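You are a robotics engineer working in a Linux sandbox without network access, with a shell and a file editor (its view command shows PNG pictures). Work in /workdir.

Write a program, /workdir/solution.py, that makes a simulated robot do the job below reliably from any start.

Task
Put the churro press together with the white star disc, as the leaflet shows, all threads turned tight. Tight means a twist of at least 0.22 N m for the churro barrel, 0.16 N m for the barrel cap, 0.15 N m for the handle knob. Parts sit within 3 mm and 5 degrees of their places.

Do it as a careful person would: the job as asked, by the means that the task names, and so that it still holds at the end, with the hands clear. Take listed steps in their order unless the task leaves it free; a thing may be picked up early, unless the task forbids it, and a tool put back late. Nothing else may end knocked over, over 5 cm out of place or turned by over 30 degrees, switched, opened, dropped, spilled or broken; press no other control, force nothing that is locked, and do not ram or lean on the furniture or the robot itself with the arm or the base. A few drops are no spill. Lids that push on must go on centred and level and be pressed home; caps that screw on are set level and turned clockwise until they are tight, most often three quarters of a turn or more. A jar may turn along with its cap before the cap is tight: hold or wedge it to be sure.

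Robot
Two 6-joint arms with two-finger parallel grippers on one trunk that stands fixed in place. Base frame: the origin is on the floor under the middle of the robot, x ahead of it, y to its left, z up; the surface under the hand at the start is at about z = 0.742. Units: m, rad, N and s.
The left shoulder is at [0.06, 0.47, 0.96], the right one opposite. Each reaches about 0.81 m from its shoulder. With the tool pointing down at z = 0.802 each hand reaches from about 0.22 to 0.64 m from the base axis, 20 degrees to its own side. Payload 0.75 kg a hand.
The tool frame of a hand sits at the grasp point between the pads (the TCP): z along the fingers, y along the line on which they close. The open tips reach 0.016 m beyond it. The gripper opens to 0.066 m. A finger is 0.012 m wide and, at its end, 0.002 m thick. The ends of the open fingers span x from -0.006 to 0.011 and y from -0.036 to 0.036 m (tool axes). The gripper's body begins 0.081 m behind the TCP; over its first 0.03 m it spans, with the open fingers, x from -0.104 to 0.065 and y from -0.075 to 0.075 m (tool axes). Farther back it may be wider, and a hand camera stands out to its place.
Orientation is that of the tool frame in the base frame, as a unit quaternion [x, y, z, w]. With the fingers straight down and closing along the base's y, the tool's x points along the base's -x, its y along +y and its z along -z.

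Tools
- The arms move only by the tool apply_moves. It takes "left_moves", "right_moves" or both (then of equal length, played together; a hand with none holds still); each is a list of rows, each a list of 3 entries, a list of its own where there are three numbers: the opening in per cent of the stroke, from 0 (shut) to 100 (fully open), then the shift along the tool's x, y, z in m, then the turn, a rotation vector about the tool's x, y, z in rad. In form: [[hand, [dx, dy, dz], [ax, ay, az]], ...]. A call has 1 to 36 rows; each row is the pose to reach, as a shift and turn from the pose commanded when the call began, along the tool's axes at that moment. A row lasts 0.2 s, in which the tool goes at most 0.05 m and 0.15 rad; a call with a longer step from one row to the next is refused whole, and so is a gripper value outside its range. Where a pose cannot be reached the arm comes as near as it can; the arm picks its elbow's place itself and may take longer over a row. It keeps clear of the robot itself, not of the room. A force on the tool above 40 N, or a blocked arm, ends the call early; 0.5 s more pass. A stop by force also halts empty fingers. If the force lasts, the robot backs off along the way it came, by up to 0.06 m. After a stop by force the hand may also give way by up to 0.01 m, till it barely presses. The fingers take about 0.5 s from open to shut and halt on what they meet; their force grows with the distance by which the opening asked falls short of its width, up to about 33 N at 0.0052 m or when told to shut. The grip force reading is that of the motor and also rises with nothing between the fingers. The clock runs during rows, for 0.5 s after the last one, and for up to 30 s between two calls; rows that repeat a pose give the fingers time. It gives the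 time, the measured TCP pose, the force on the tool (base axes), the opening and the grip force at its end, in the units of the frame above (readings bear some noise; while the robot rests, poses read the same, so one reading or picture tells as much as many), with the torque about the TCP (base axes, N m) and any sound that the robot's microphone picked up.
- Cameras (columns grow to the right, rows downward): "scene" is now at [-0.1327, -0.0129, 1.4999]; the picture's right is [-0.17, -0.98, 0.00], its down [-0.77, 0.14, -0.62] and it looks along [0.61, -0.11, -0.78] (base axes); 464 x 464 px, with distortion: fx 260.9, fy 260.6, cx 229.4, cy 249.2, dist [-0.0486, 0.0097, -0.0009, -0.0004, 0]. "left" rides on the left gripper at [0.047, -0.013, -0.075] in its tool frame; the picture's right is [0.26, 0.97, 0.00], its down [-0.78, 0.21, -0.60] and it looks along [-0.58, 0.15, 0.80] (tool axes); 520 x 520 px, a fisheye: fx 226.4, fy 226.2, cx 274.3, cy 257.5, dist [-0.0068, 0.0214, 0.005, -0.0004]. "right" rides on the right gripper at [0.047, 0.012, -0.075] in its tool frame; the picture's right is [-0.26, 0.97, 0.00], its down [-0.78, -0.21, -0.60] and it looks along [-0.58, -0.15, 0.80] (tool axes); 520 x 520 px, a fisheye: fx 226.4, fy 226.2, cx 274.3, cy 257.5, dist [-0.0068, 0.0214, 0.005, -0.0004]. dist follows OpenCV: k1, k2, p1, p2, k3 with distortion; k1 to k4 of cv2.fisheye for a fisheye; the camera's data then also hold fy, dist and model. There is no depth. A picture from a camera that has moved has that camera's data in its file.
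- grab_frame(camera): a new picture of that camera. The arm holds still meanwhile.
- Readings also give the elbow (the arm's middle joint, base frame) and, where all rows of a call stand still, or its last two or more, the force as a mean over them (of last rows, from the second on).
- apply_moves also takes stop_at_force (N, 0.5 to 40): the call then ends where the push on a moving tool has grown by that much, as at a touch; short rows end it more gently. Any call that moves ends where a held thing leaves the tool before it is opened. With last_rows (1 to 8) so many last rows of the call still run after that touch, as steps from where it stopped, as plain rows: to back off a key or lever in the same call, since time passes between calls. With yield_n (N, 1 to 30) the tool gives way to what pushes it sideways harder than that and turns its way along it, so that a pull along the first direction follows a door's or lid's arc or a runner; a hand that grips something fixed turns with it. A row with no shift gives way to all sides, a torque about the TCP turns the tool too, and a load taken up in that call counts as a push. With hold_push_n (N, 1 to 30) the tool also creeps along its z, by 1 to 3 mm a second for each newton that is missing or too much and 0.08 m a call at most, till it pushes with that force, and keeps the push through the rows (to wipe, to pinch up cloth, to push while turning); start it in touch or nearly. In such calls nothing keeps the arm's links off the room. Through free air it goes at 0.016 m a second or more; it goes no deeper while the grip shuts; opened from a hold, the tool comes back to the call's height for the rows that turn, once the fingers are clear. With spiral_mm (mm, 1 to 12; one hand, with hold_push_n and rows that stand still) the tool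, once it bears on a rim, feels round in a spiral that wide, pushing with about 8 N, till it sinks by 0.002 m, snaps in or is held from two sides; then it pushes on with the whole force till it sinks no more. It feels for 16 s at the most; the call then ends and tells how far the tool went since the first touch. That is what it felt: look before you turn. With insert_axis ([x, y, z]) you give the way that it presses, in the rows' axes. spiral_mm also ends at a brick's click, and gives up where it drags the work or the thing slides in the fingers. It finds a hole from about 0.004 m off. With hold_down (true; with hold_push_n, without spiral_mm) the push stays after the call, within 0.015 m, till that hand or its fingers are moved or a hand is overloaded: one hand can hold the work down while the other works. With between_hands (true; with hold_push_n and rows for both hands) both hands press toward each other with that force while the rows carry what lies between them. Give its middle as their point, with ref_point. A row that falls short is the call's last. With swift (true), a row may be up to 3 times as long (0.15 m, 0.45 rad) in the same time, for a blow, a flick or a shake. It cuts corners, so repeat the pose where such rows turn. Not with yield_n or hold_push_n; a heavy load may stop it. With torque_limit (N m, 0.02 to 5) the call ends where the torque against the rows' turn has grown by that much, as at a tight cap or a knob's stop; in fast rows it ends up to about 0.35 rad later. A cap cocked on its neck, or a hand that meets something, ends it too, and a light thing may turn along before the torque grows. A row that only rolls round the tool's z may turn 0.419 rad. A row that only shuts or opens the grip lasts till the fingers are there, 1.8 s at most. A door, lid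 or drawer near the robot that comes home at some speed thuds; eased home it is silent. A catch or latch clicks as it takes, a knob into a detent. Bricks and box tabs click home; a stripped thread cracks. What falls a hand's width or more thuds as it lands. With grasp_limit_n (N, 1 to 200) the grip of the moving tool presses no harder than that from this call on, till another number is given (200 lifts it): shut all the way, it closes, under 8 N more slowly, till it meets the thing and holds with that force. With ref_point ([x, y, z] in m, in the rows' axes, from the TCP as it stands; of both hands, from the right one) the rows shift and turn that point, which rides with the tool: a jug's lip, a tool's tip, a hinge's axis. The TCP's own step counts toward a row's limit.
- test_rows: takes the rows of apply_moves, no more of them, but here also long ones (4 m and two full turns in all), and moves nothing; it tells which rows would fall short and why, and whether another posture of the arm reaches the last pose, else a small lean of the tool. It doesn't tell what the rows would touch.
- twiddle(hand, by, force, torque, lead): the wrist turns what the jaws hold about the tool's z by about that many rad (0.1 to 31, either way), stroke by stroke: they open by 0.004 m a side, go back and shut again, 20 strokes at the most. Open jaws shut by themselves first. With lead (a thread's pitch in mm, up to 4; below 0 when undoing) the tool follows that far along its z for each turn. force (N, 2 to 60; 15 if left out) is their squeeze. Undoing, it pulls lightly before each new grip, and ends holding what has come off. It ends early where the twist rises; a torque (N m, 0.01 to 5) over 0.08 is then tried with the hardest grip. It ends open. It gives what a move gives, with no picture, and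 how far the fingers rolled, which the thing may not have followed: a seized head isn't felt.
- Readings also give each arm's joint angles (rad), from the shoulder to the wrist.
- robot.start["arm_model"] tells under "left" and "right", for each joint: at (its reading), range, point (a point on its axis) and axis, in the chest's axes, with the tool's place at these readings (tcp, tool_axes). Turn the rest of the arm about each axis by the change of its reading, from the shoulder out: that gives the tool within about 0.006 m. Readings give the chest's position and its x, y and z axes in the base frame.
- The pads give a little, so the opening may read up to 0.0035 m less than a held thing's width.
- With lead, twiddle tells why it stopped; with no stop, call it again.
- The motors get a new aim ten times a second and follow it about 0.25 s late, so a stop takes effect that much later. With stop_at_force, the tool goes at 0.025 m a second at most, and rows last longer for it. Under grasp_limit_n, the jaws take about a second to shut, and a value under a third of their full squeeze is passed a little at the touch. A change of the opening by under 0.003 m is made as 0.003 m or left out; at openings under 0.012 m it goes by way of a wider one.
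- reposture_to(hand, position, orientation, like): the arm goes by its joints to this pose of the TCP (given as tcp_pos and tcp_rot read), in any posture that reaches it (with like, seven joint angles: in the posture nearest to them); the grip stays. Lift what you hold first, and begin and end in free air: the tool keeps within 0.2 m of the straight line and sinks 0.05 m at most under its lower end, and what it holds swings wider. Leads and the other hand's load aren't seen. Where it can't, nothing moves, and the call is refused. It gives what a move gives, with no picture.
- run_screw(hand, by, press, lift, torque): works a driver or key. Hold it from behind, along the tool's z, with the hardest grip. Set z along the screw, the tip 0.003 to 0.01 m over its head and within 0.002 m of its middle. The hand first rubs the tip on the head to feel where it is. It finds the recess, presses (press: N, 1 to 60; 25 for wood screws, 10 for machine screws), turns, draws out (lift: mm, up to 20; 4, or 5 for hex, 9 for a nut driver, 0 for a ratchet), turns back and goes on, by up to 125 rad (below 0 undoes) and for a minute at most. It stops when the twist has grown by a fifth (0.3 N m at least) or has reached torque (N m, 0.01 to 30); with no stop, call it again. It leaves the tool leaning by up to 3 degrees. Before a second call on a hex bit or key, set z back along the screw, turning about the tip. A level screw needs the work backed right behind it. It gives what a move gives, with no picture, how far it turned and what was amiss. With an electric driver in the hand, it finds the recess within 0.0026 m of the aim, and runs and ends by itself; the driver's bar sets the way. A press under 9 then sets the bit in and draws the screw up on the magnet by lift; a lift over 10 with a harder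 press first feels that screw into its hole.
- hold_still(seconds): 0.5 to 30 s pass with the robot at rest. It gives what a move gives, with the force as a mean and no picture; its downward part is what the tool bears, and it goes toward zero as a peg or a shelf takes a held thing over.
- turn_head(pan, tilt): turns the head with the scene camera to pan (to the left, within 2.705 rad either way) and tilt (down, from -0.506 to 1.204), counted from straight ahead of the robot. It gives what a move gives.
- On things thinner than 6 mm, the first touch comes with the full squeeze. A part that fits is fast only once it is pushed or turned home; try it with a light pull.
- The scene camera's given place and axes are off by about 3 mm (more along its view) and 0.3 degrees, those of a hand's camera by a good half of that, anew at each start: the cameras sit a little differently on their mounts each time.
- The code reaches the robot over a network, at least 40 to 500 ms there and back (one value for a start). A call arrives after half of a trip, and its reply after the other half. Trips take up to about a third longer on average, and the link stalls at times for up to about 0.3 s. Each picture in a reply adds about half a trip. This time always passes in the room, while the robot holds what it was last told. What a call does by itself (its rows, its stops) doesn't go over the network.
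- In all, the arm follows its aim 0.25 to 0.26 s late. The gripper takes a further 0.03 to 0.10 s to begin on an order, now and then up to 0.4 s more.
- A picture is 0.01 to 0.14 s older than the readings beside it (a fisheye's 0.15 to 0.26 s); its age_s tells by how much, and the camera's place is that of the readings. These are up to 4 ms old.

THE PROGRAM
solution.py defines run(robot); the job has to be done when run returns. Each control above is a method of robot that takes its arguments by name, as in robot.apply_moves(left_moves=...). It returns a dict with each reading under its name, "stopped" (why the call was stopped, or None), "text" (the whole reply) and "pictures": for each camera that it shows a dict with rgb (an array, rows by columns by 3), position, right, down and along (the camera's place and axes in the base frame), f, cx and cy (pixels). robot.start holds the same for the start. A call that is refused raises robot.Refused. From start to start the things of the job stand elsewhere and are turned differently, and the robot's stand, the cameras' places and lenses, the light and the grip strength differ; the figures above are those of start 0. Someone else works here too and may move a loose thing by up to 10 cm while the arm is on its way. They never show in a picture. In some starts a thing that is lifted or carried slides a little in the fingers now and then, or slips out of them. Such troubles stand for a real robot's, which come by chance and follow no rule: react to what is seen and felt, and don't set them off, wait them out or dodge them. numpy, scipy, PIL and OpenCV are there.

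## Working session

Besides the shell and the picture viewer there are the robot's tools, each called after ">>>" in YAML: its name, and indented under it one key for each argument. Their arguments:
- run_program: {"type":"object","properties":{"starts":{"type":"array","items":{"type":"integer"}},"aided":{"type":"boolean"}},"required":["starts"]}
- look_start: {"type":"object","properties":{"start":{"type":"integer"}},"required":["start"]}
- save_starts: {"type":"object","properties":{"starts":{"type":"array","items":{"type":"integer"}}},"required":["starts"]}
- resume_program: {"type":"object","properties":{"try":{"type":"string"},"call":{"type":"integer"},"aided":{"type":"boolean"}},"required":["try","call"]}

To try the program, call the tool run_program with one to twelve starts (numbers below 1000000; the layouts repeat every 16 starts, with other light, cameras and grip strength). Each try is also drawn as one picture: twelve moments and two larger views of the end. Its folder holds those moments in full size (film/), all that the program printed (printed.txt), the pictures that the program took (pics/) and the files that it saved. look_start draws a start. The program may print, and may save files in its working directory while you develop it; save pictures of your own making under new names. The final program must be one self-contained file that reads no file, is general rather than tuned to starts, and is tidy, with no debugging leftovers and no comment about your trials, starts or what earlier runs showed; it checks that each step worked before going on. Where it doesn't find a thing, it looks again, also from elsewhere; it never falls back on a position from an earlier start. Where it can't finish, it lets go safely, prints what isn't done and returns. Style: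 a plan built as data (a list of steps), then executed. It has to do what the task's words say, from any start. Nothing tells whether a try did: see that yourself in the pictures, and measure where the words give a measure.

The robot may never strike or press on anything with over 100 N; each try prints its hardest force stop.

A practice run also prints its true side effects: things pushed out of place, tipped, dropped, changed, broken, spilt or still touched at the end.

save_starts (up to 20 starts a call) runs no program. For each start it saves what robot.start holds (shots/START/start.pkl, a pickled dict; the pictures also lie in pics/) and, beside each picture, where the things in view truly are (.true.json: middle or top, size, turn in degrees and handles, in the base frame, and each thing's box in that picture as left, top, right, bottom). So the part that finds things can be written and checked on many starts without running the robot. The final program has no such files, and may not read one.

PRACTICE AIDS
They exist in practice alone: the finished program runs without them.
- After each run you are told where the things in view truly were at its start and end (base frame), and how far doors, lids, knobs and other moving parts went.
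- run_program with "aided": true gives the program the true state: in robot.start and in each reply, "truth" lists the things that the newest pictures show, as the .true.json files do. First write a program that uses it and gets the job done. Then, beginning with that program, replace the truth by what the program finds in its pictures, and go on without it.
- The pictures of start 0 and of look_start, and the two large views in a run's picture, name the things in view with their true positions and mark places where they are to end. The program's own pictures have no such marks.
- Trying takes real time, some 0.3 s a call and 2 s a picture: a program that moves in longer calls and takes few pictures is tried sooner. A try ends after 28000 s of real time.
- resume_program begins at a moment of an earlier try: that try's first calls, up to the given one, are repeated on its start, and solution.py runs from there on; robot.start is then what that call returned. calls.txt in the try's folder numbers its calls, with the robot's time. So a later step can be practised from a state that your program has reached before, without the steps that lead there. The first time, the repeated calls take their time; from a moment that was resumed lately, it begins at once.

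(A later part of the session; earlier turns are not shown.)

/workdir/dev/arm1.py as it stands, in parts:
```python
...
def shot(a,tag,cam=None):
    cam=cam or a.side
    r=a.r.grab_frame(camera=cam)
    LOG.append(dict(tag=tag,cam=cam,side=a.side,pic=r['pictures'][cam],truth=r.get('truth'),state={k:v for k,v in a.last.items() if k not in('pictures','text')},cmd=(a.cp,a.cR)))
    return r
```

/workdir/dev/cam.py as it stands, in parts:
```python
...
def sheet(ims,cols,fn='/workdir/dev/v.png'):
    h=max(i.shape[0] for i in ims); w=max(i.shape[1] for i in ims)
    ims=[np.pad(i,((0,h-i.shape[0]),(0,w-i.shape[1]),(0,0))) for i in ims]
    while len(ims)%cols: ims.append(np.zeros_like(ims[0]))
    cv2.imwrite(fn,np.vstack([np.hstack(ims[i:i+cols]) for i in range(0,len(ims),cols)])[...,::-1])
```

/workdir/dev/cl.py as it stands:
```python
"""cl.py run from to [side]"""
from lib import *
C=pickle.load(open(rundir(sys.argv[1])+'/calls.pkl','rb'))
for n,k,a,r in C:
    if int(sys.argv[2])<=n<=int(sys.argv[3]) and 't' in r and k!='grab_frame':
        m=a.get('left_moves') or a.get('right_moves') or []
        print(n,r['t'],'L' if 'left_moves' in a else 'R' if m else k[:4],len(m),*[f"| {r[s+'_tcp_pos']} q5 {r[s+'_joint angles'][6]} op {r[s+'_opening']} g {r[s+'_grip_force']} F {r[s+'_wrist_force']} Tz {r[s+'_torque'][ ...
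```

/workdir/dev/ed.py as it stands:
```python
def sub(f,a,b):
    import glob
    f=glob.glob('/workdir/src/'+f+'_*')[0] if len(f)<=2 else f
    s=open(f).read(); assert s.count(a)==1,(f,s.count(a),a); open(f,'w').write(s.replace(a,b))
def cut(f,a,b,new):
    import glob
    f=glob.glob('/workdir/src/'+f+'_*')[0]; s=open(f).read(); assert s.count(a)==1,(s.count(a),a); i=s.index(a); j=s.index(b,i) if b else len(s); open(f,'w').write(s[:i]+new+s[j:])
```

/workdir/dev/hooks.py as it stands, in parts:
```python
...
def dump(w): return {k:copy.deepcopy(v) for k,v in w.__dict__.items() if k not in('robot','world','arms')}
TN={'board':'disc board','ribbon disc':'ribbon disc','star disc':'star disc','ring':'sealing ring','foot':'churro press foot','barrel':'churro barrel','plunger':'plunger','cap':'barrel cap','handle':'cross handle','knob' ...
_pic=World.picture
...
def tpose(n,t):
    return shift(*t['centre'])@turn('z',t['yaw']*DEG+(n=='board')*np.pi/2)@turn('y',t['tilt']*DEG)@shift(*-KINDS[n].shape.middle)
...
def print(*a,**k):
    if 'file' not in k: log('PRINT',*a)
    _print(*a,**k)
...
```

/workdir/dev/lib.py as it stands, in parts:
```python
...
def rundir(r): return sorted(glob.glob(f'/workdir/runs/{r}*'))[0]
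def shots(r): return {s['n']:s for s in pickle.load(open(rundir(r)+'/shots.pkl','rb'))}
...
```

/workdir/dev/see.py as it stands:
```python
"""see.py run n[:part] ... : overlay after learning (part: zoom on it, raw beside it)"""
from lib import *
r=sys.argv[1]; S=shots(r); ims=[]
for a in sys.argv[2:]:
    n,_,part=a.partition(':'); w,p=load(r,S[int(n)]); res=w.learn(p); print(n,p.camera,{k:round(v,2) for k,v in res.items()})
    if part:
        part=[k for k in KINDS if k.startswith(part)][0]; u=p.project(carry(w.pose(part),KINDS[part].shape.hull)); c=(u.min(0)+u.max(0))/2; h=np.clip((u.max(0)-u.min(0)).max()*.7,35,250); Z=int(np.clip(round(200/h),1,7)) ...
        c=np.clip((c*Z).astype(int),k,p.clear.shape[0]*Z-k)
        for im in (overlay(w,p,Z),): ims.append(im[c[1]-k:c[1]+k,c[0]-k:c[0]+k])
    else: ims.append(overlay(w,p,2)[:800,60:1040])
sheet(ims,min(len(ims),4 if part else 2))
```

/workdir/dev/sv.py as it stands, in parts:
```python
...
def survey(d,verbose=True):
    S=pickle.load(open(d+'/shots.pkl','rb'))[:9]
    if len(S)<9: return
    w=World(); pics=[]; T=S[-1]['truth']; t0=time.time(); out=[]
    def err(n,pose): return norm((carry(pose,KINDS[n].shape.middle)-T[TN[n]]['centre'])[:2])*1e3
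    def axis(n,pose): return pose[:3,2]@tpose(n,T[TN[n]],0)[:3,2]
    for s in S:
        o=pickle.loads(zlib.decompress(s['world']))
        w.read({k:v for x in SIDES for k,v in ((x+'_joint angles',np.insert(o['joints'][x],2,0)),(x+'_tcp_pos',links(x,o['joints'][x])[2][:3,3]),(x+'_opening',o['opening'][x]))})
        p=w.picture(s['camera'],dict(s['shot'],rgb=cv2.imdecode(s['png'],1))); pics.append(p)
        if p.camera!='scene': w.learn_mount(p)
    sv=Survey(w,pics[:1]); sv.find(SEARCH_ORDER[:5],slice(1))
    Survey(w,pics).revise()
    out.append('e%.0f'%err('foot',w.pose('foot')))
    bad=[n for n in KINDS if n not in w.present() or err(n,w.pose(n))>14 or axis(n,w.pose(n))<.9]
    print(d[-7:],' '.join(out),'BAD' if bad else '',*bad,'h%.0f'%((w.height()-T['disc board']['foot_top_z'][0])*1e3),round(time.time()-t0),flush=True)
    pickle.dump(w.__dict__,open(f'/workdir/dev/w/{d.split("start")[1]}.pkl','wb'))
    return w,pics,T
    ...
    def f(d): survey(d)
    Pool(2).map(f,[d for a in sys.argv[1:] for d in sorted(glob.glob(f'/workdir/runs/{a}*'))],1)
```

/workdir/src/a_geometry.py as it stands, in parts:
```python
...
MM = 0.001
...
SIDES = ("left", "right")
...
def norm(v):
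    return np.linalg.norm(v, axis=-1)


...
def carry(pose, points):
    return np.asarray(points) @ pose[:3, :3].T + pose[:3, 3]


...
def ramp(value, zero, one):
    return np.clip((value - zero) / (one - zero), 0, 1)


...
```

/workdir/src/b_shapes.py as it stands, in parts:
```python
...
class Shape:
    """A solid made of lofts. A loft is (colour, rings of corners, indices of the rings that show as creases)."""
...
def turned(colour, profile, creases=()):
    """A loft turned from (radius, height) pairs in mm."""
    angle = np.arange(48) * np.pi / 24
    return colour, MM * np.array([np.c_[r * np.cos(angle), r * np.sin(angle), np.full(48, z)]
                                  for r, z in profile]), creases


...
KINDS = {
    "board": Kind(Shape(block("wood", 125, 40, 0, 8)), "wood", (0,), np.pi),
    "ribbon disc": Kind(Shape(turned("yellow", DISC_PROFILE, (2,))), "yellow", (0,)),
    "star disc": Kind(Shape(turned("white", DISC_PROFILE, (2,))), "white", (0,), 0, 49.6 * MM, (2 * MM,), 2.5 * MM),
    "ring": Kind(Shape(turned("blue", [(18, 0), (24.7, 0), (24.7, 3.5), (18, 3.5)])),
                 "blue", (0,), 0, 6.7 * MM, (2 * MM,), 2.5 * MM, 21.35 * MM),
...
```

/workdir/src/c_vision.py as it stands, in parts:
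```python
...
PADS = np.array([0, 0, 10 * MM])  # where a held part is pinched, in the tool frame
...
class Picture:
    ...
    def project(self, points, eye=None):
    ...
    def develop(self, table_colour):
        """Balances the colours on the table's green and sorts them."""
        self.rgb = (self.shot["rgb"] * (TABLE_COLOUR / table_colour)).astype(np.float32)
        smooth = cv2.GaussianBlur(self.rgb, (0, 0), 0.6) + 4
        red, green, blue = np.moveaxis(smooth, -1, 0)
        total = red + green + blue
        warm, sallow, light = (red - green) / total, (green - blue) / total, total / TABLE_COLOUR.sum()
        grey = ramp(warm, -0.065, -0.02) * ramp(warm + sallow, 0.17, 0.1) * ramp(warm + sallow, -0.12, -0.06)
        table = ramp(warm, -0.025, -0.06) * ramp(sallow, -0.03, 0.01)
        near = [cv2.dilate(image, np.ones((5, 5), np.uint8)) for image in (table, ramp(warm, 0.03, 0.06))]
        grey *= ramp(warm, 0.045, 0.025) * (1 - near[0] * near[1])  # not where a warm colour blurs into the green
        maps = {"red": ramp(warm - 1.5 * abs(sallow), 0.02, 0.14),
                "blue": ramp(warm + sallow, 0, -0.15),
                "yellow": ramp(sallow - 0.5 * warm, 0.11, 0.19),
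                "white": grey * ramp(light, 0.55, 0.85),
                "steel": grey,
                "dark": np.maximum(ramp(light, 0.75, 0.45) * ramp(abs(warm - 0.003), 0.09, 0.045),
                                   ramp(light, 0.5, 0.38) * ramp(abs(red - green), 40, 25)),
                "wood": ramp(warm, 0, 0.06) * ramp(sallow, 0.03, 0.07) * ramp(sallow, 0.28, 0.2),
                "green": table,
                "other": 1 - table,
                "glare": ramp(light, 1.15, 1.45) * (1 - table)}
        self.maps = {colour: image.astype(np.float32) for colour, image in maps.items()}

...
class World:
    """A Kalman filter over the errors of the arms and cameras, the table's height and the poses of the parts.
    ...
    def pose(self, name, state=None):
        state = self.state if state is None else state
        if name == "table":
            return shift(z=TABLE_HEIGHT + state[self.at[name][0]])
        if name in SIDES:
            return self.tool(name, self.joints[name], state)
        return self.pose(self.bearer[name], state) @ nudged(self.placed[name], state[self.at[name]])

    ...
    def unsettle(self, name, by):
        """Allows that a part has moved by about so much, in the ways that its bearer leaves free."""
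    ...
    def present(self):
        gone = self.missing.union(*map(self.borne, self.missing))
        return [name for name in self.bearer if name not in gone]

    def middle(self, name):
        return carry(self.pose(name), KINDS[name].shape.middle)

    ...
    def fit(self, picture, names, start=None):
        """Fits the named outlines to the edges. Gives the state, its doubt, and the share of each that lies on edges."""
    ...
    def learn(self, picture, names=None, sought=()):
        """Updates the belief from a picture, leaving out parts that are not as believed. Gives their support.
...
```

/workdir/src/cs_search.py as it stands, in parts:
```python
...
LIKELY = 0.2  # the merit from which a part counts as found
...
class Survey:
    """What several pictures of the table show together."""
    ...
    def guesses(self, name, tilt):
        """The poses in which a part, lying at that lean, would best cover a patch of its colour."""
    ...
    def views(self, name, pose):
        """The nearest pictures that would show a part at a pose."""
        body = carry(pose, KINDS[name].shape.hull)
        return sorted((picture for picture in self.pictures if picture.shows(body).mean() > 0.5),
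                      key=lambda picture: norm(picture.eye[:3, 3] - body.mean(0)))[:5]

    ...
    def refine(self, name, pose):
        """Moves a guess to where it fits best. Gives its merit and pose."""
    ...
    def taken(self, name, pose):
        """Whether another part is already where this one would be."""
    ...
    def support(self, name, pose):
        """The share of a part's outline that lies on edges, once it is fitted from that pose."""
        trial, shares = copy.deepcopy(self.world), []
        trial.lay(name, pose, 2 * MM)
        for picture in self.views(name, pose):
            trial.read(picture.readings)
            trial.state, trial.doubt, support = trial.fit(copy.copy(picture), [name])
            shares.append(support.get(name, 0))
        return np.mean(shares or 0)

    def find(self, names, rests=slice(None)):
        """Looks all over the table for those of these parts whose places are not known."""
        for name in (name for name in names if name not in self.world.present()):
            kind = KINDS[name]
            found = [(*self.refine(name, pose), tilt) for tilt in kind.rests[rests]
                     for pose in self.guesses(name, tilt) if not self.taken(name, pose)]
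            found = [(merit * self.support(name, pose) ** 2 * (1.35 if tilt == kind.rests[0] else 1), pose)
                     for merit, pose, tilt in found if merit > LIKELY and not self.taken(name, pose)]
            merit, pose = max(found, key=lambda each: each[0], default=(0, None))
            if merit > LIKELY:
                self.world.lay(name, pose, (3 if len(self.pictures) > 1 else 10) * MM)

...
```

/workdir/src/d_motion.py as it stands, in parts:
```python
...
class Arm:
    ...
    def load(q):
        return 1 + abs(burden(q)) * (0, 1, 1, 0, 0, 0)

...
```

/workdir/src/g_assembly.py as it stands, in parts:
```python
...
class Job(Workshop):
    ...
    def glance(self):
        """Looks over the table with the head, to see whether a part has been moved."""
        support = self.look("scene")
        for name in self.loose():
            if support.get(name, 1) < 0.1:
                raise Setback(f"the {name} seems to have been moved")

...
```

```bash
cd /workdir/dev; cat > kn.py <<'E'
from sv import *
of=Survey.find
def sprawl(s,name,pose):
    r=[]
    for p in s.views(name,pose):
        px=p.project(carry(pose,KINDS[name].shape.hull)); blobs,_=ndimage.label((p.maps['dark']>.6)*p.clear)
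        u,v=px.mean(0).round().astype(int); r.append(round((blobs==blobs[v,u]).sum()/cv2.contourArea(cv2.convexHull(px.astype(np.float32))),1) if blobs[v,u] else 0)
    return r
def find(s,names,*a):
    if 'knob' in names:
        of(s,names[:-1],*a); n='knob'; out=[]
        for tilt in KINDS[n].rests[:2]:
            for p in s.guesses(n,tilt):
                if s.taken(n,p): continue
                m,p=s.refine(n,p); e=norm((carry(p,KINDS[n].shape.middle)-TT['centre'])[:2])*1e3
                if m>.15 or e<15: out.append(f'   t{tilt:.0f} e{e:.0f} m{m:.2f} s{s.support(n,p):.2f} {sprawl(s,n,p)}'.replace('np.float64',''))
        print(D[-7:],*out,sep='\n')
    of(s,names,*a)
Survey.find=find
def f(d):
    global TT,D; D=d; TT=pickle.load(open(d+'/shots.pkl','rb'))[8]['truth']['handle knob']; survey(d)
from multiprocessing import Pool
Pool(2).map(f,[d for a in sys.argv[1:] for d in sorted(glob.glob(f'/workdir/runs/{a}*'))],1)
E
python kn.py 036 | tr -d '()' | paste -sd' ' | sed 's/ start/\nstart/g' | tr -s ' '
```

```text
start32 t0 e5 m0.82 s0.97 [1.6, 1.6, 1.5, 1.4, 0] t0 e826 m0.51 s0.44 [1.8, 1.7, 3.3] t0 e575 m0.36 s0.57 [1.0, 4.4, 4.0, 5.7] t2 e5 m0.77 s0.84 [1.4, 1.4, 1.4, 1.4, 0] t2 e820 m0.58 s0.45 [2.0, 1.8, 3.2] t2 e813 m0.31 s0.42 [4.1] t2 e5 m0.68 s0.79 [1.4, 1.5, 1.4, 1.5, 0] t2 e829 m0.54 s0.49 [2.3, 1.9, 3.8] t2 e809 m0.28 s0.37 [4.1]
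start32 e5 h-6 16
start33 t0 e7 m0.85 s1.00 [1.4, 1.4, 1.0, 1.5, 1.6] t2 e7 m0.75 s0.86 [1.3, 1.6, 1.2, 1.5, 1.7] t2 e8 m0.79 s0.86 [1.2, 1.4, 1.2, 1.4, 1.5]
start33 e8 h-9 17
start34 t0 e105 m0.53 s0.70 [3.2, 2.6, 2.6] t0 e59 m0.33 s0.85 [0] t0 e3 m0.47 s0.60 [0.7, 0] t2 e4 m0.58 s0.60 [0.6, 0] t2 e105 m0.55 s0.70 [3.2, 3.0, 2.7] t2 e3 m0.49 s0.50 [0, 0] t2 e102 m0.57 s0.67 [2.9, 2.5, 2.5]
start34 e5 BAD knob h-6 15
start35 t0 e11 m0.85 s1.00 [1.5, 0.9, 1.5, 1.4, 0] t0 e458 m0.32 s0.50 [3.5, 1.6, 3.0, 7.9] t2 e10 m0.76 s0.78 [1.4, 0.9, 1.3, 1.3, 0] t2 e459 m0.35 s0.53 [5.3, 2.2, 3.7, 7.4] t2 e11 m0.73 s0.81 [1.4, 1.3, 1.4, 0, 0] t2 e458 m0.48 s0.56 [1.1, 4.2, 2.0, 3.5, 8.2]
start35 e11 BAD ribbon disc h-5 15
start36 t0 e10 m0.86 s1.00 [1.7, 1.4, 1.5, 1.2, 1.5] t2 e9 m0.74 s0.86 [1.5, 1.8, 1.6, 1.5, 1.6] t2 e390 m0.27 s0.40 [1.2, 4.3, 2.4, 19.3] t2 e10 m0.74 s0.85 [1.7, 1.8, 1.1, 1.6, 1.6] t2 e389 m0.42 s0.59 [1.3, 4.9, 2.8, 16.0]
start36 e9 h-2 19
start37 t0 e4 m0.82 s1.00 [1.5, 1.7, 1.5, 1.6, 1.4] t0 e491 m0.43 s0.58 [3.4, 4.8, 4.5, 2.9, 4.6] t0 e492 m0.41 s0.74 [3.4, 5.1, 4.4, 2.9, 4.7] t2 e3 m0.70 s0.80 [1.3, 1.5, 1.3, 1.5, 1.4] t2 e491 m0.37 s0.56 [3.3, 0, 0, 2.4, 4.8] t2 e492 m0.44 s0.72 [3.8, 0, 4.4, 2.9, 5.4] t2 e4 m0.71 s0.83 [1.5, 1.3, 1.4, 1.5, 1.3] t2 e332 m0.17 s0.21 [5.6, 126.0, 0] t2 e486 m0.46 s0.60 [3.7, 5.3, 4.9, 2.6, 5.0] t2 e493 m0.36 s0.57 [4.4, 6.1, 4.7, 3.1, 0]
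start37 e6 h-9 20
start38 t0 e8 m0.89 s1.00 [1.4, 1.5, 1.3, 1.3, 1.5] t0 e614 m0.40 s0.55 [1.7, 2.0, 8.0] t2 e9 m0.86 s0.97 [1.3, 1.5, 1.2, 1.2, 1.5] t2 e6 m0.85 s0.92 [1.2, 1.5, 1.2, 1.3, 1.6]
start38 e7 h-8 17
start39 t0 e4 m0.80 s1.00 [1.4, 1.6, 1.6, 1.4, 0.9] t0 e398 m0.49 s0.71 [0, 5.6] t0 e378 m0.54 s0.54 [6.3, 2.6, 2.7, 6.1] t2 e2 m0.81 s0.93 [1.3, 1.4, 1.4, 1.4, 0] t2 e396 m0.65 s0.56 [0, 5.2] t2 e4 m0.75 s0.85 [1.4, 1.5, 1.4, 1.6, 1.6] t2 e396 m0.54 s0.64 [0, 5.6]
start39 e2 h-9 16
start40 t0 e7 m0.86 s1.00 [1.5, 1.5, 0, 1.4, 1.4] t0 e852 m0.22 s0.38 [3.2] t0 e593 m0.31 s0.46 [0.8, 2.8, 1.0, 6.5] t2 e6 m0.77 s0.88 [1.5, 1.4, 0, 1.4, 1.6] t2 e850 m0.28 s0.65 [3.5] t2 e842 m0.31 s0.44 [4.0] t2 e7 m0.76 s0.87 [1.5, 1.5, 1.5, 1.7, 1.2] t2 e841 m0.31 s0.25 [3.2] t2 e833 m0.23 s0.31 [3.3]
start40 e8 h-3 16
start41 t0 e3 m0.90 s1.00 [1.5, 1.5, 1.4, 1.6, 1.6] t0 e422 m0.46 s0.25 [0.7, 2.1, 8.1] t2 e4 m0.74 s0.73 [1.4, 1.4, 1.5, 1.4, 1.5] t2 e420 m0.44 s0.45 [2.7, 8.4] t2 e3 m0.76 s0.70 [1.4, 1.4, 1.4, 1.4, 1.5] t2 e419 m0.46 s0.40 [2.7, 7.3]
start41 e4 h-9 18
start42 t0 e10 m0.64 s0.59 [1.4, 1.5, 0, 0, 0] t0 e639 m0.41 s0.55 [4.0, 1.0, 7.5] t0 e663 m0.22 s0.39 [2.5, 1.2, 16.3] t2 e9 m0.65 s0.73 [1.3, 1.6, 0, 0, 1.1] t2 e637 m0.40 s0.59 [5.4, 1.1, 7.7] t2 e10 m0.63 s0.74 [1.3, 1.8, 0, 0, 1.1] t2 e639 m0.45 s0.55 [5.2, 1.2, 7.7]
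start42 e11 BAD barrel knob h-5 17
start43 t0 e1 m0.85 s1.00 [1.5, 1.5, 1.4, 1.4, 1.4] t0 e464 m0.26 s0.45 [2.8, 2.2, 2.6, 3.3, 0] t2 e2 m0.83 s0.95 [1.5, 1.4, 1.2, 1.2, 1.2] t2 e465 m0.27 s0.45 [2.6, 2.8, 3.4, 3.9, 0] t2 e2 m0.74 s0.79 [1.5, 1.4, 1.2, 1.2, 0] t2 e460 m0.32 s0.53 [3.6, 2.8, 3.2, 3.6, 0]
start43 e1 h-9 16
```

```bash
cd /workdir/dev; cat > kv.py <<'E'
from sv import *
ims=[]
for a in sys.argv[1:]:
    r,n=a.split(':'); w,pics,T=survey(rundir(r)); t=T[TN[n]]; off=w.middle('ring')-T[TN['ring']]['centre']; print(t, w.middle(n), w.pose(n)[:3,2],tpose(n,t,0)[:3,2])
    for p in pics:
        u=p.project(np.array(t['centre'])+off); Z=5 if n=='knob' else 3
        im=cv2.resize(p.shot['rgb'],None,fx=Z,fy=Z,interpolation=cv2.INTER_CUBIC); im[cv2.resize(p.clear,None,fx=Z,fy=Z)<.5]//=2
        im=cv2.getRectSubPix(im,(200,200),tuple(map(float,u*Z))); ims.append(im)
sheet(ims,9)
E
python kv.py 036_start34:knob 036_start42:knob 036_start42:barrel
```

```text
start34 e5 BAD knob h-6 15
{'name': 'handle knob', 'centre': [0.445, 0.388, 0.757], 'size': [0.028, 0.028, 0.019], 'yaw': 168.0, 'tilt': 0, 'foot_top_z': [0.748, 0.767]} [0.529 0.452 0.751] [-0. -0.  1.] [0. 0. 1.]
start42 e11 BAD barrel knob h-5 17
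{'name': 'handle knob', 'centre': [0.441, -0.264, 0.757], 'size': [0.028, 0.028, 0.019], 'yaw': 123.0, 'tilt': 0, 'foot_top_z': [0.747, 0.766]} [ 0.449 -0.269  0.755] [-0.633 -0.774 -0.   ] [0. 0. 1.]
start42 e11 BAD barrel knob h-5 19
{'name': 'churro barrel', 'centre': [0.714, -0.244, 0.774], 'size': [0.056, 0.056, 0.12], 'yaw': 104.0, 'tilt': 92, 'foot_top_z': [0.744, 0.804]} [ 0.726 -0.254  0.77 ] [-0.278  0.96  -0.035] [-0.242  0.97  -0.035]
```

View /workdir/dev/v.png

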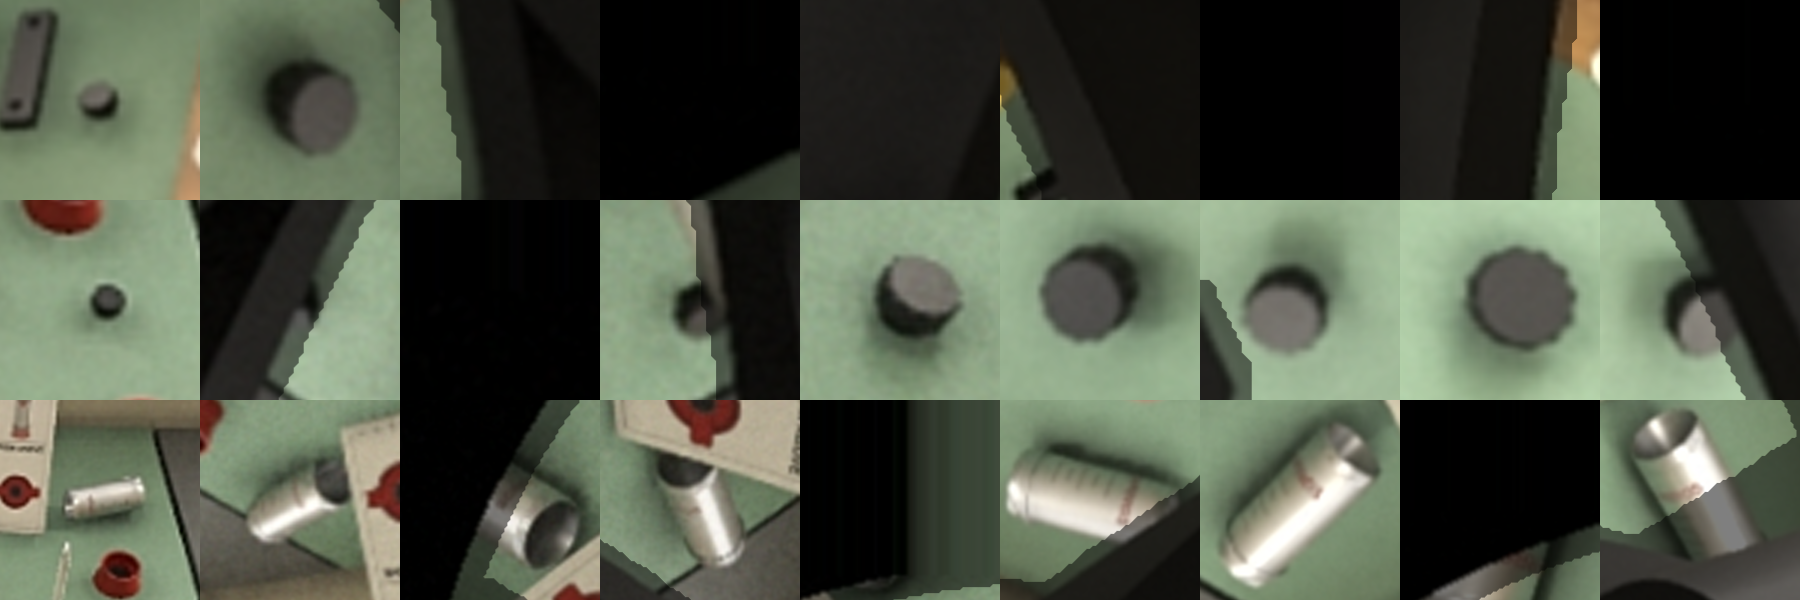

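```bash
cd /workdir/dev; PYTHONPATH=. python - <<'E'
from ed import *
sub('c','''                "dark": np.maximum(ramp(light, 0.75, 0.45) * ramp(abs(warm - 0.003), 0.09, 0.045),
                                   ramp(light, 0.5, 0.38) * ramp(abs(red - green), 40, 25)),''','''                "dark": np.max([ramp(light, 0.75, 0.45) * ramp(abs(warm - 0.003), 0.09, 0.045),
                                ramp(light, 0.5, 0.38) * ramp(abs(red - green), 40, 25),
                                grey * ramp(light, 1.2, 0.95)], axis=0),''')
E
sed -i "s/for tilt in KINDS\[n\].rests\[:2\]:/for tilt in KINDS[n].rests[:2]:/; s/if m>.15 or e<15: out.append(f'   t{tilt:.0f} e{e:.0f} m{m:.2f} s{s.support(n,p):.2f} {sprawl(s,n,p)}'/if m>.3 or e<15: out.append(f'   t{tilt:.0f} e{e:.0f} m{m:.2f} s{s.support(n,p):.2f} {np.median(sprawl(s,n,p)):.1f};'/" kn.py; python kn.py 036 034 | tr -d '()' | paste -sd' ' | sed 's/ start/\nstart/g' | tr -s ' '
```

```text
start32 t0 e5 m0.89 s1.00 1.5; t0 e892 m0.44 s0.55 1.7; t0 e813 m0.35 s0.53 2.3; t2 e4 m0.82 s0.86 1.4; t2 e894 m0.42 s0.30 1.6; t2 e814 m0.50 s0.34 2.3; t2 e5 m0.76 s0.82 1.5; t2 e895 m0.35 s0.43 1.8; t2 e805 m0.31 s0.49 2.2;
start32 e5 h-6 18
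start33 t0 e7 m0.86 s1.00 1.4; t2 e7 m0.76 s0.85 1.5; t2 e389 m0.34 s0.45 29.7; t2 e8 m0.80 s0.88 1.4; t2 e394 m0.35 s0.49 32.9;
start33 e8 h-9 19
start34 t0 e3 m0.85 s1.00 1.2; t2 e3 m0.83 s0.95 1.1; t2 e4 m0.85 s0.93 1.2;
start34 e5 h-6 15
start35 t0 e10 m0.89 s1.00 1.4; t2 e11 m0.81 s0.82 1.3; t2 e10 m0.82 s0.84 1.3;
start35 e11 BAD ribbon disc h-5 16
start36 t0 e10 m0.87 s1.00 1.5; t2 e9 m0.77 s0.87 1.6; t2 e10 m0.75 s0.85 1.6; t2 e389 m0.42 s0.59 3.9;
start36 e9 h-2 17
start37 t0 e4 m0.87 s1.00 1.5; t0 e491 m0.43 s0.58 4.5; t0 e494 m0.41 s0.71 4.4; t2 e5 m0.74 s0.80 1.5; t2 e491 m0.36 s0.56 2.4; t2 e492 m0.43 s0.77 3.9; t2 e3 m0.73 s0.81 1.5; t2 e486 m0.46 s0.60 4.9; t2 e493 m0.35 s0.57 4.4;
start37 e6 h-9 19
start38 t0 e8 m0.89 s1.00 1.4; t0 e614 m0.39 s0.55 2.0; t2 e9 m0.86 s0.97 1.3; t2 e6 m0.85 s0.92 1.3;
start38 e7 h-8 17
start39 t0 e4 m0.86 s1.00 1.5; t2 e2 m0.86 s0.93 1.4; t2 e4 m0.79 s0.85 1.4;
start39 e2 h-9 17
start40 t0 e6 m0.92 s1.00 1.4; t2 e6 m0.81 s0.88 1.4; t2 e912 m0.37 s0.34 1.7; t2 e7 m0.79 s0.87 1.5;
start40 e8 h-3 19
start41 t0 e3 m0.91 s1.00 1.5; t2 e4 m0.78 s0.78 1.4; t2 e420 m0.44 s0.45 5.7; t2 e3 m0.77 s0.77 1.4; t2 e419 m0.56 s0.32 5.2;
start41 e4 h-9 20
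start42 t0 e10 m0.85 s0.80 1.3; t0 e639 m0.41 s0.55 4.0; t2 e9 m0.76 s0.91 1.4; t2 e637 m0.40 s0.59 5.4; t2 e9 m0.77 s0.84 1.4; t2 e639 m0.45 s0.55 5.2;
start42 e11 BAD barrel knob h-4 18
start43 t0 e2 m0.87 s1.00 1.4; t2 e3 m0.80 s0.87 1.4; t2 e1 m0.76 s0.85 1.5; t2 e460 m0.32 s0.53 3.2;
start43 e2 h-9 19
start16 t0 e8 m0.89 s0.98 1.4; t0 e777 m0.33 s0.68 12.7; t2 e8 m0.75 s0.86 1.3; t2 e8 m0.76 s0.83 1.4;
start16 e9 h-4 17
start20 t0 e5 m0.90 s1.00 1.5; t2 e4 m0.83 s0.88 1.4; t2 e6 m0.81 s0.84 1.4;
start20 e6 h-2 16
start27 t0 e3 m0.79 s1.00 1.3; t2 e3 m0.70 s0.88 1.2; t2 e2 m0.71 s0.82 1.5;
start27 e3 h-9 17
start28 t0 e2 m0.92 s1.00 1.5; t2 e2 m0.78 s0.88 1.4; t2 e466 m0.31 s0.46 15.0; t2 e3 m0.80 s0.86 1.4; t2 e469 m0.34 s0.43 15.0;
start28 e2 h-4 19
```

```bash
cd /workdir/dev; PYTHONPATH=. python - <<'E'
from ed import *
sub('cs','shares.append(support.get(name, 0))','shares += support.values()')
sub('cs','''            if merit > LIKELY:
''','''            if merit > (2.5 if kind.colour == "dark" else 1) * LIKELY:
''')
sub('g','if support.get(name, 1) < 0.1:','if support.get(name, 1) < 0.1 and not KINDS[name].wall:')
E
python see.py 036_start33 47:knob 49:knob 53:knob 73:knob; cp v.png v1.png; grep -n "knob" ../runs/036_start36/log.txt | tail -60 | sed -E 's/(boar|ribb|foot|star|ring):[^]]*\] ?//g' | cut -c1-190 | grep -v twist
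```

```text
47 left {'board': 0.9, 'ribbon disc': 0.93, 'cap': 0.89, 'handle': 0.29, 'plunger': 0.44, 'barrel': 0.96, 'knob': 0.81}
49 left {'board': 0.72, 'cap': 0.97, 'handle': 0.17, 'plunger': 0.16, 'barrel': 0.92, 'knob': 0.64}
53 left {'board': 0.86, 'cap': 0.88, 'plunger': 0.45, 'barrel': 0.81, 'knob': 0.83}
73 left {'knob': 0.63}
275:555   see l h737.9 cap:0.96[6 -1 -1] hand:0.82[7 -2 -1] barr:0.87[6 -1 -3] knob:0.38[6 -1 0]
276:556   see r h737.9 cap:0.86[6 -1 -1] hand:0.89[7 -2 -1] knob:0.69[6 -2 -2]
277:556 depth [ -0.92   0.31 169.85] 169.1 knob [0.347, -0.036, 0.947] yaw -58.0 tilt 0 plunger [0.347, -0.036, 0.854] yaw -41.0 tilt 0
282:567   see l h737.9 cap:0.93[5 -2 -1] hand:0.81[6 -2 -1] barr:0.86[5 -2 -3] knob:0.48[5 -2 -4]
283:568   see r h737.9 cap:0.91[6 -2 -1] hand:0.90[6 -2 -1] knob:0.82[6 -1 -1]
284:568 depth [ -0.6    0.05 170.21] 168.2 knob [0.347, -0.037, 0.946] yaw -19.0 tilt 0 plunger [0.347, -0.037, 0.854] yaw -44.0 tilt 0
289:580   see l h737.9 cap:0.94[5 -2 -1] hand:0.90[6 -2 -1] barr:0.80[5 -2 -3] knob:0.58[6 -2 -3]
290:581   see r h737.9 cap:0.91[6 -2 -1] hand:0.85[6 -2 -1] knob:0.89[7 -1 0]
291:581 depth [ -0.78  -0.1  169.87] 167.3 knob [0.347, -0.037, 0.945] yaw 21.0 tilt 0 plunger [0.347, -0.037, 0.854] yaw -44.0 tilt 0
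296:594   see l h737.9 cap:0.96[6 -2 -1] hand:0.82[7 -1 -2] barr:0.85[6 -2 -3] knob:0.55[7 -1 -1]
297:595   see r h737.9 cap:0.87[6 -2 -1] hand:0.80[7 -1 -2] knob:0.74[7 -2 -1]
298:595 depth [ -1.36  -0.36 167.82] 166.4 knob [0.347, -0.036, 0.944] yaw 61.0 tilt 0 plunger [0.347, -0.037, 0.854] yaw -44.0 tilt 0
303:607   see l h737.9 cap:1.00[6 -2 -1] hand:0.79[7 -1 -2] barr:0.77[6 -2 -3] knob:0.48[7 -1 -2]
304:608   see r h737.9 cap:0.96[6 -2 -1] hand:0.80[7 -1 -2] knob:0.77[7 -1 -1]
305:608 depth [ -1.46  -0.33 166.57] 165.5 knob [0.346, -0.037, 0.943] yaw 101.0 tilt 0 plunger [0.347, -0.037, 0.854] yaw -44.0 tilt 0
310:619   see l h737.9 cap:0.96[6 -1 -1] hand:0.92[6 -1 -2] barr:0.84[6 -1 -3] knob:0.42[6 -2 -1]
311:620   see r h737.9 cap:0.97[6 -1 -1] hand:0.83[6 -2 -2] knob:0.79[6 -2 -1]
312:620 depth [ -1.4   -0.31 165.92] 164.6 knob [0.346, -0.037, 0.942] yaw 142.0 tilt 0 plunger [0.347, -0.037, 0.854] yaw -44.0 tilt 0
327:642   see l h737.9 cap:1.00[6 -1 -1] hand:0.97[6 -3 -2] barr:0.86[6 -1 -2] knob:0.41[6 -3 -1]
328:643   see r h737.9 cap:0.86[6 -1 -1] hand:0.78[6 -2 -1] barr:1.00[6 -1 -2] knob:0.74[6 -2 -1]
329:643 depth [ -1.3   -0.25 166.02] 164.2 knob [0.346, -0.036, 0.942] yaw -21.0 tilt 0 plunger [0.347, -0.037, 0.854] yaw -44.0 tilt 0
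330:647 CHECK_SEATED right knob
331:648   see r h737.9 cap:0.95[6 -2 -1] hand:0.87[7 -3 -1] knob:0.92[7 -2 -1]
332:648   = [-1.23 -0.23  1.8 ] knob [0.346, -0.036, 0.942] yaw -21.0 tilt 0 plunger [0.347, -0.037, 0.854] yaw -44.0 tilt 0
341:653 END knob [0.346, -0.036, 0.942] yaw -21.0 tilt 0
```

View /workdir/dev/v1.png

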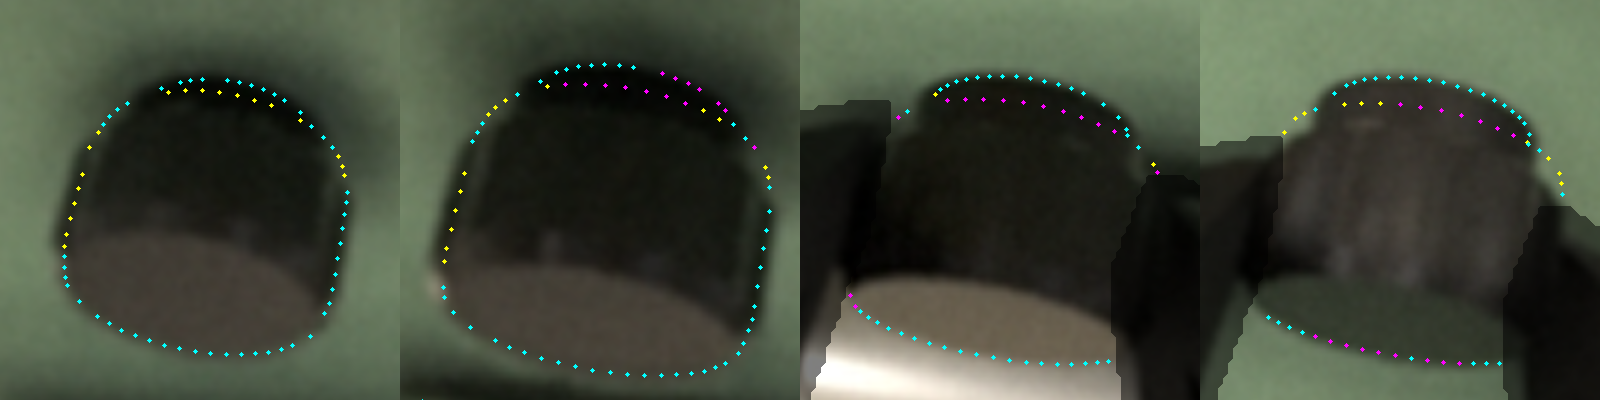

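```bash
cd /workdir/dev; cat > kp.py <<'E'
from lib import *
D=[]
for r in ['036_start33','036_start36','036_start37','036_start34','036_start39']:
    for n,s in shots(r).items():
        if s['camera']=='scene': continue
        w=World(); w.__dict__.update(pickle.loads(zlib.decompress(s['world'])))
        if 'knob' in w.present() and norm((w.pose('knob')-w.pose(s['camera']))[:3,3])<.1 and r!='036_start34': D.append((r,n,*load(r,s)))
print(len(D))
def ev(a):
    r0,h0,r1,rt,ht=a
    KINDS['knob'].shape=Shape(turned("dark",[(0,0),(r0,0),(r0,h0),(rt,h0),(r1,h0+2),(r1,ht-2.5),(rt,ht),(0,ht)],(6,))); KINDS['knob'].rough=.4*MM
    o=[]
    for r,n,w,p in D:
        w=copy.deepcopy(w); w.unsettle('knob',2*MM)
        if w.bearer['knob'] in SIDES and r.endswith('33'): continue
        s=w.fit(copy.copy(p),['knob'])[2]; o+=s.values()
    return np.mean(o)
a=np.array([9,4,12.8,12.3,19.]); b=ev(a); print(b)
for st in (.6,.6,.3):
    for i in range(4):
        for d in (st,-st):
            c=a.copy(); c[i]+=d; e=ev(c)
            if e>b: a,b=c,e; break
    print(a,b,flush=True)
E
python kp.py
```

```text
45
0.6482289747314776
[ 9.6  4.6 13.4 12.3 19. ] 0.7360144802388094
[10.2  5.2 13.4 11.7 19. ] 0.7638066029207028
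[10.2  5.5 13.4 11.7 19. ] 0.7645556904791224
```

```bash
cd /workdir; X='boar|ribb|star|ring' W=200 ./lg 036_start36 | grep -E "STEP|PRINT|  = |= \[|square|roll|>" | cut -c1-170| tail -42; grep twist runs/036_start36/log.txt | awk '{printf "%s:%s/%s ",$1,$3,$4}' | fold -w 4000
```

```text
93 PRINT drop_in star disc: the ring seems to have been moved
119 STEP 1 drop_in star disc t 335.5 real 497
144 = [-0.18 0.21 -0.13 0.25 0.06 0.25] star disc [0.351, -0.033, 0.782] yaw 61.0 tilt 1 foot [0.351, -0.033, 0.758] yaw -6.0 tilt 0
147 = [ 0.25 0.01 -1.26] star disc [0.351, -0.032, 0.761] yaw 64.0 tilt 0 foot [0.351, -0.033, 0.758] yaw -6.0 tilt 0
147 STEP 2 drop_in ring t None real 570
148 PRINT drop_in ring: the ring seems to have been moved
174 STEP 2 drop_in ring t 482.5 real 661
191 = [ 0.28 -0.12 -1.26 0.24 -0.14 -0.06] ring [0.351, -0.032, 0.782] yaw 31.0 tilt 1 foot [0.351, -0.033, 0.758] yaw -6.0 tilt 0
194 = [-0.38 0.64 0.31] ring [0.351, -0.033, 0.766] yaw 31.0 tilt 0 foot [0.351, -0.033, 0.758] yaw -6.0 tilt 0
194 STEP 3 put_on barrel t None real 735
227 roll -2.8 2.7999999999999803 0.11057056635796007 0.12055824548706395
231 = [ 0.06 0.44 -0.44 0.06 0.01 -0.02] barrel [0.352, -0.032, 0.839] yaw 55.0 tilt 1 foot [0.351, -0.033, 0.758] yaw -6.0 tilt 0
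239 = [ 0.53 -0.11 1.32] barrel [0.351, -0.033, 0.833] yaw -32.0 tilt 0 foot [0.351, -0.033, 0.758] yaw -6.0 tilt 0
239 STEP 4 screw barrel t None real 865
240 roll -2.8 2.7999999999999803 0.11484130846094952 0.1373203257456822
277 STEP 5 tighten barrel t 693.0 real 964
286 roll -1.4000000000000048 -0.9000000000000066 -0.02151644581862199 0.023932584282053335
305 = [ 0.29 -0.2 1.78] barrel [0.349, -0.035, 0.828] yaw 38.0 tilt 0 foot [0.349, -0.035, 0.758] yaw -18.0 tilt 0
305 STEP 6 put_on plunger t None real 1056
343 = [-0.36 -0.23 -0.14 -0.35 0.05 -0.25] plunger [0.348, -0.035, 0.976] yaw -39.0 tilt 0 barrel [0.349, -0.035, 0.828] yaw 38.0 tilt 0
370 = [-0.65 0.66 -0.93] plunger [0.349, -0.034, 0.854] yaw -38.0 tilt 0 barrel [0.35, -0.034, 0.828] yaw 38.0 tilt 0
371 STEP 7 put_on cap t 845.7 real 1228
390 roll -2.8 2.7999999999999803 0.026523495613284362 0.03288271916863661
400 = [-0.24 0. 1.06 0.1 0.41 0.16] cap [0.35, -0.033, 0.953] yaw -88.0 tilt 1 plunger [0.349, -0.034, 0.854] yaw -38.0 tilt 0
415 = [-0.22 -0.41 -0.25 0.18 -0.19 0.18] cap [0.349, -0.034, 0.899] yaw -89.0 tilt 1 barrel [0.349, -0.034, 0.828] yaw 38.0 tilt 0
423 = [-0.15 -0.84 1.01] cap [0.35, -0.033, 0.894] yaw -174.0 tilt 0 barrel [0.35, -0.033, 0.828] yaw 38.0 tilt 0
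423 STEP 8 tighten cap t None real 1426
424 roll -2.8 2.7999999999999803 0.02695018995812532 0.03342040932826992
464 = [-0.58 -0.5 0.03] cap [0.348, -0.034, 0.889] yaw -89.0 tilt 0 barrel [0.348, -0.034, 0.828] yaw 38.0 tilt 0
464 STEP 9 square_up plunger t None real 1607
471 square 0.007 -129.80186584360172 plunger [0.349, -0.034, 0.854] yaw -40.0 tilt 0
473 STEP 10 put_on handle t 1008.4 real 1629
489 = [ 0.16 -0.08 0.44 -0.17 -0.04 -0.07] handle [0.349, -0.035, 0.954] yaw 51.0 tilt 1 plunger [0.349, -0.034, 0.854] yaw -40.0 tilt 0
504 = [ 0.17 -0.36 -0.15] handle [0.348, -0.036, 0.925] yaw 50.0 tilt 0 plunger [0.348, -0.036, 0.854] yaw -40.0 tilt 0
505 STEP 11 put_on knob t 1066.2 real 1725
521 roll -2.8 2.7999999999999803 0.017631138121542884 0.028750501687222922
531 = [-0.25 -0.43 0.29 -0.25 0.08 0.01] knob [0.347, -0.036, 0.954] yaw -11.0 tilt 7 plunger [0.348, -0.036, 0.854] yaw -40.0 tilt 0
540 = [-1.11 1.08 3.07] knob [0.347, -0.036, 0.948] yaw -98.0 tilt 0 plunger [0.347, -0.036, 0.854] yaw -40.0 tilt 0
540 STEP 12 tighten knob t None real 1852
541 roll -2.8 2.7999999999999803 0.017416263662358253 0.03205131545880255
648 = [-1.23 -0.23 1.8 ] knob [0.346, -0.036, 0.942] yaw -21.0 tilt 0 plunger [0.347, -0.037, 0.854] yaw -44.0 tilt 0
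652 PRINT done 13 calls 652
236:0.04/11.08 245:0.08/9.58 246:0.08/8.09 247:0.04/6.59 248:0.03/5.48 256:0.09/3.99 257:0.07/2.49 258:0.07/0.99 259:0.03/0.7 260:0.05/0.56 261:0.06/0.42 262:0.07/0.28 263:0.05/0.14 264:0.13/0.01 265:0.2/-0.09 273:0.22/-0.2 296:0.62/-0.27 297:0.63/-0.31 420:0.07/11.09 430:0.03/9.6 431:0.05/8.09 432:0.03/6.59 433:0.07/5.49 441:0.01/4.0 442:0.05/2.5 443:0.02/1.0 444:0.03/0.7 445:0.03/0.56 446:0.09/0.42 447:0.17/0.29 448:0.19/0.26 449:0.21/0.23 450:0.27/0.2 451:0.26/0.16 452:0.27/0.13 453:0.33/0.09 454:0.31/0.06 455:0.35/0.03 456:0.36/-0.0 536:0.04/36.21 549:0.08/34.72 550:0.0/33.22 551:0.0/31.72 552:0.03/30.62 561:0.04/29.13 562:0.02/27.63 563:0.04/26.13 564:0.02/25.03 574:0.04/23.54 575:0.03/22.04 576:0.04/20.54 577:0.03/19.44 588:0.03/17.95 589:0.03/16.45 590:0.03/14.95 591:-0.01/13.85 601:0.02/12.36 602:0.03/10.85 603:0.02/9.35 604:0.03/8.25 613:0.04/6.76 614:0.01/5.26 615:0.02/3.77 616:0.05/2.66 626:0.05/1.17 627:0.03/0.7 628:0.08/0.56 629:0.08/0.43 630:0.07/0.29 631:0.12/0.15 632:0.2/0.02 633:0.23/-0.01 634:0.28/-0.04 635:0.27/-0.07 636:0.26/-0.11 637:0.28/-0.14 638:0.35/-0.18 639:0.39/-0.21 
```

```bash
cd /workdir/dev; python cl.py 036_start38 258 283 right | cut -c1-120 | awk 'NR%2==1 || NR>17'; python - <<'E'
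from lib import *
for r,n in (('036_start38',284),('036_start36',370)):
    w,p=load(r,shots(r)[n]); print(p.camera,(carry(w.pose(p.camera),PADS)-w.pose('barrel')[:3,3])*1e3)
    w.learn(p,['foot','barrel']); print((carry(w.pose(p.camera),PADS)-w.pose('barrel')[:3,3])*1e3)
E
```

```text
258 498.8 R 4 | [0.3532 -0.0681 1.0255] q5 0.105 op 0.0104 g 28.0 F [1.0 1.1 0.1] Tz 0.0
261 502.5 R 6 | [0.3521 -0.0687 1.0167] q5 0.105 op 0.0104 g 28.0 F [-0.2 0.3 3.9] Tz -0.06
263 506.1 R 6 | [0.3527 -0.068 1.0111] q5 0.106 op 0.0104 g 27.6 F [3.9 6.1 3.2] Tz -0.02
265 509.6 R 6 | [0.3529 -0.0683 1.0015] q5 0.112 op 0.0104 g 28.1 F [-0.2 1.4 4.4] Tz 0.0
267 513.1 R 6 | [0.3525 -0.0686 0.9928] q5 0.11 op 0.0104 g 28.1 F [0.9 2.4 4.1] Tz -0.02
269 516.8 R 6 | [0.3527 -0.0681 0.9865] q5 0.11 op 0.0104 g 28.5 F [0.9 0.8 5.1] Tz -0.02
271 520.3 R 6 | [0.3527 -0.068 0.9725] q5 0.11 op 0.0108 g 28.0 F [1.0 1.0 5.4] Tz -0.03
273 523.8 R 6 | [0.3525 -0.0676 0.9496] q5 0.113 op 0.0108 g 28.2 F [0.9 2.1 5.1] Tz -0.02
275 527.4 R 6 | [0.3529 -0.0681 0.9258] q5 0.113 op 0.0108 g 28.0 F [0.2 1.5 5.1] Tz 0.05
276 529.1 R 6 | [0.353 -0.0681 0.9131] q5 0.113 op 0.0108 g 28.1 F [0.2 0.6 4.8] Tz 0.0
277 530.9 R 6 | [0.3532 -0.0682 0.9103] q5 0.115 op 0.0108 g 28.1 F [-0.2 0.6 5.0] Tz -0.06
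278 532.7 R 6 | [0.3532 -0.0682 0.9079] q5 0.115 op 0.0108 g 28.1 F [0.0 1.3 4.9] Tz -0.06
279 534.4 R 6 | [0.3534 -0.068 0.9048] q5 0.115 op 0.0108 g 27.4 F [0.1 0.4 5.8] Tz -0.02
280 536.2 R 6 | [0.3541 -0.0667 0.9037] q5 0.115 op 0.0108 g 28.2 F [-0.8 2.5 8.8] Tz -0.04
281 537.4 R 3 | [0.3539 -0.0668 0.9037] q5 0.113 op 0.0108 g 28.1 F [0.5 1.0 11.7] Tz 0.02
282 538.1 R 1 | [0.3537 -0.0666 0.9036] q5 0.113 op 0.0108 g 27.8 F [-1.2 -1.6 0.2] Tz -0.01
283 539.9 R 4 | [0.3542 -0.066 0.9036] q5 0.113 op 0.0277 g 0.2 F [1.8 4.1 0.5] Tz -0.02
right [  2.695   5.188 137.788]
[  4.81    4.858 137.504]
right [  0.899   2.498 139.831]
[  1.017   1.556 138.643]
```

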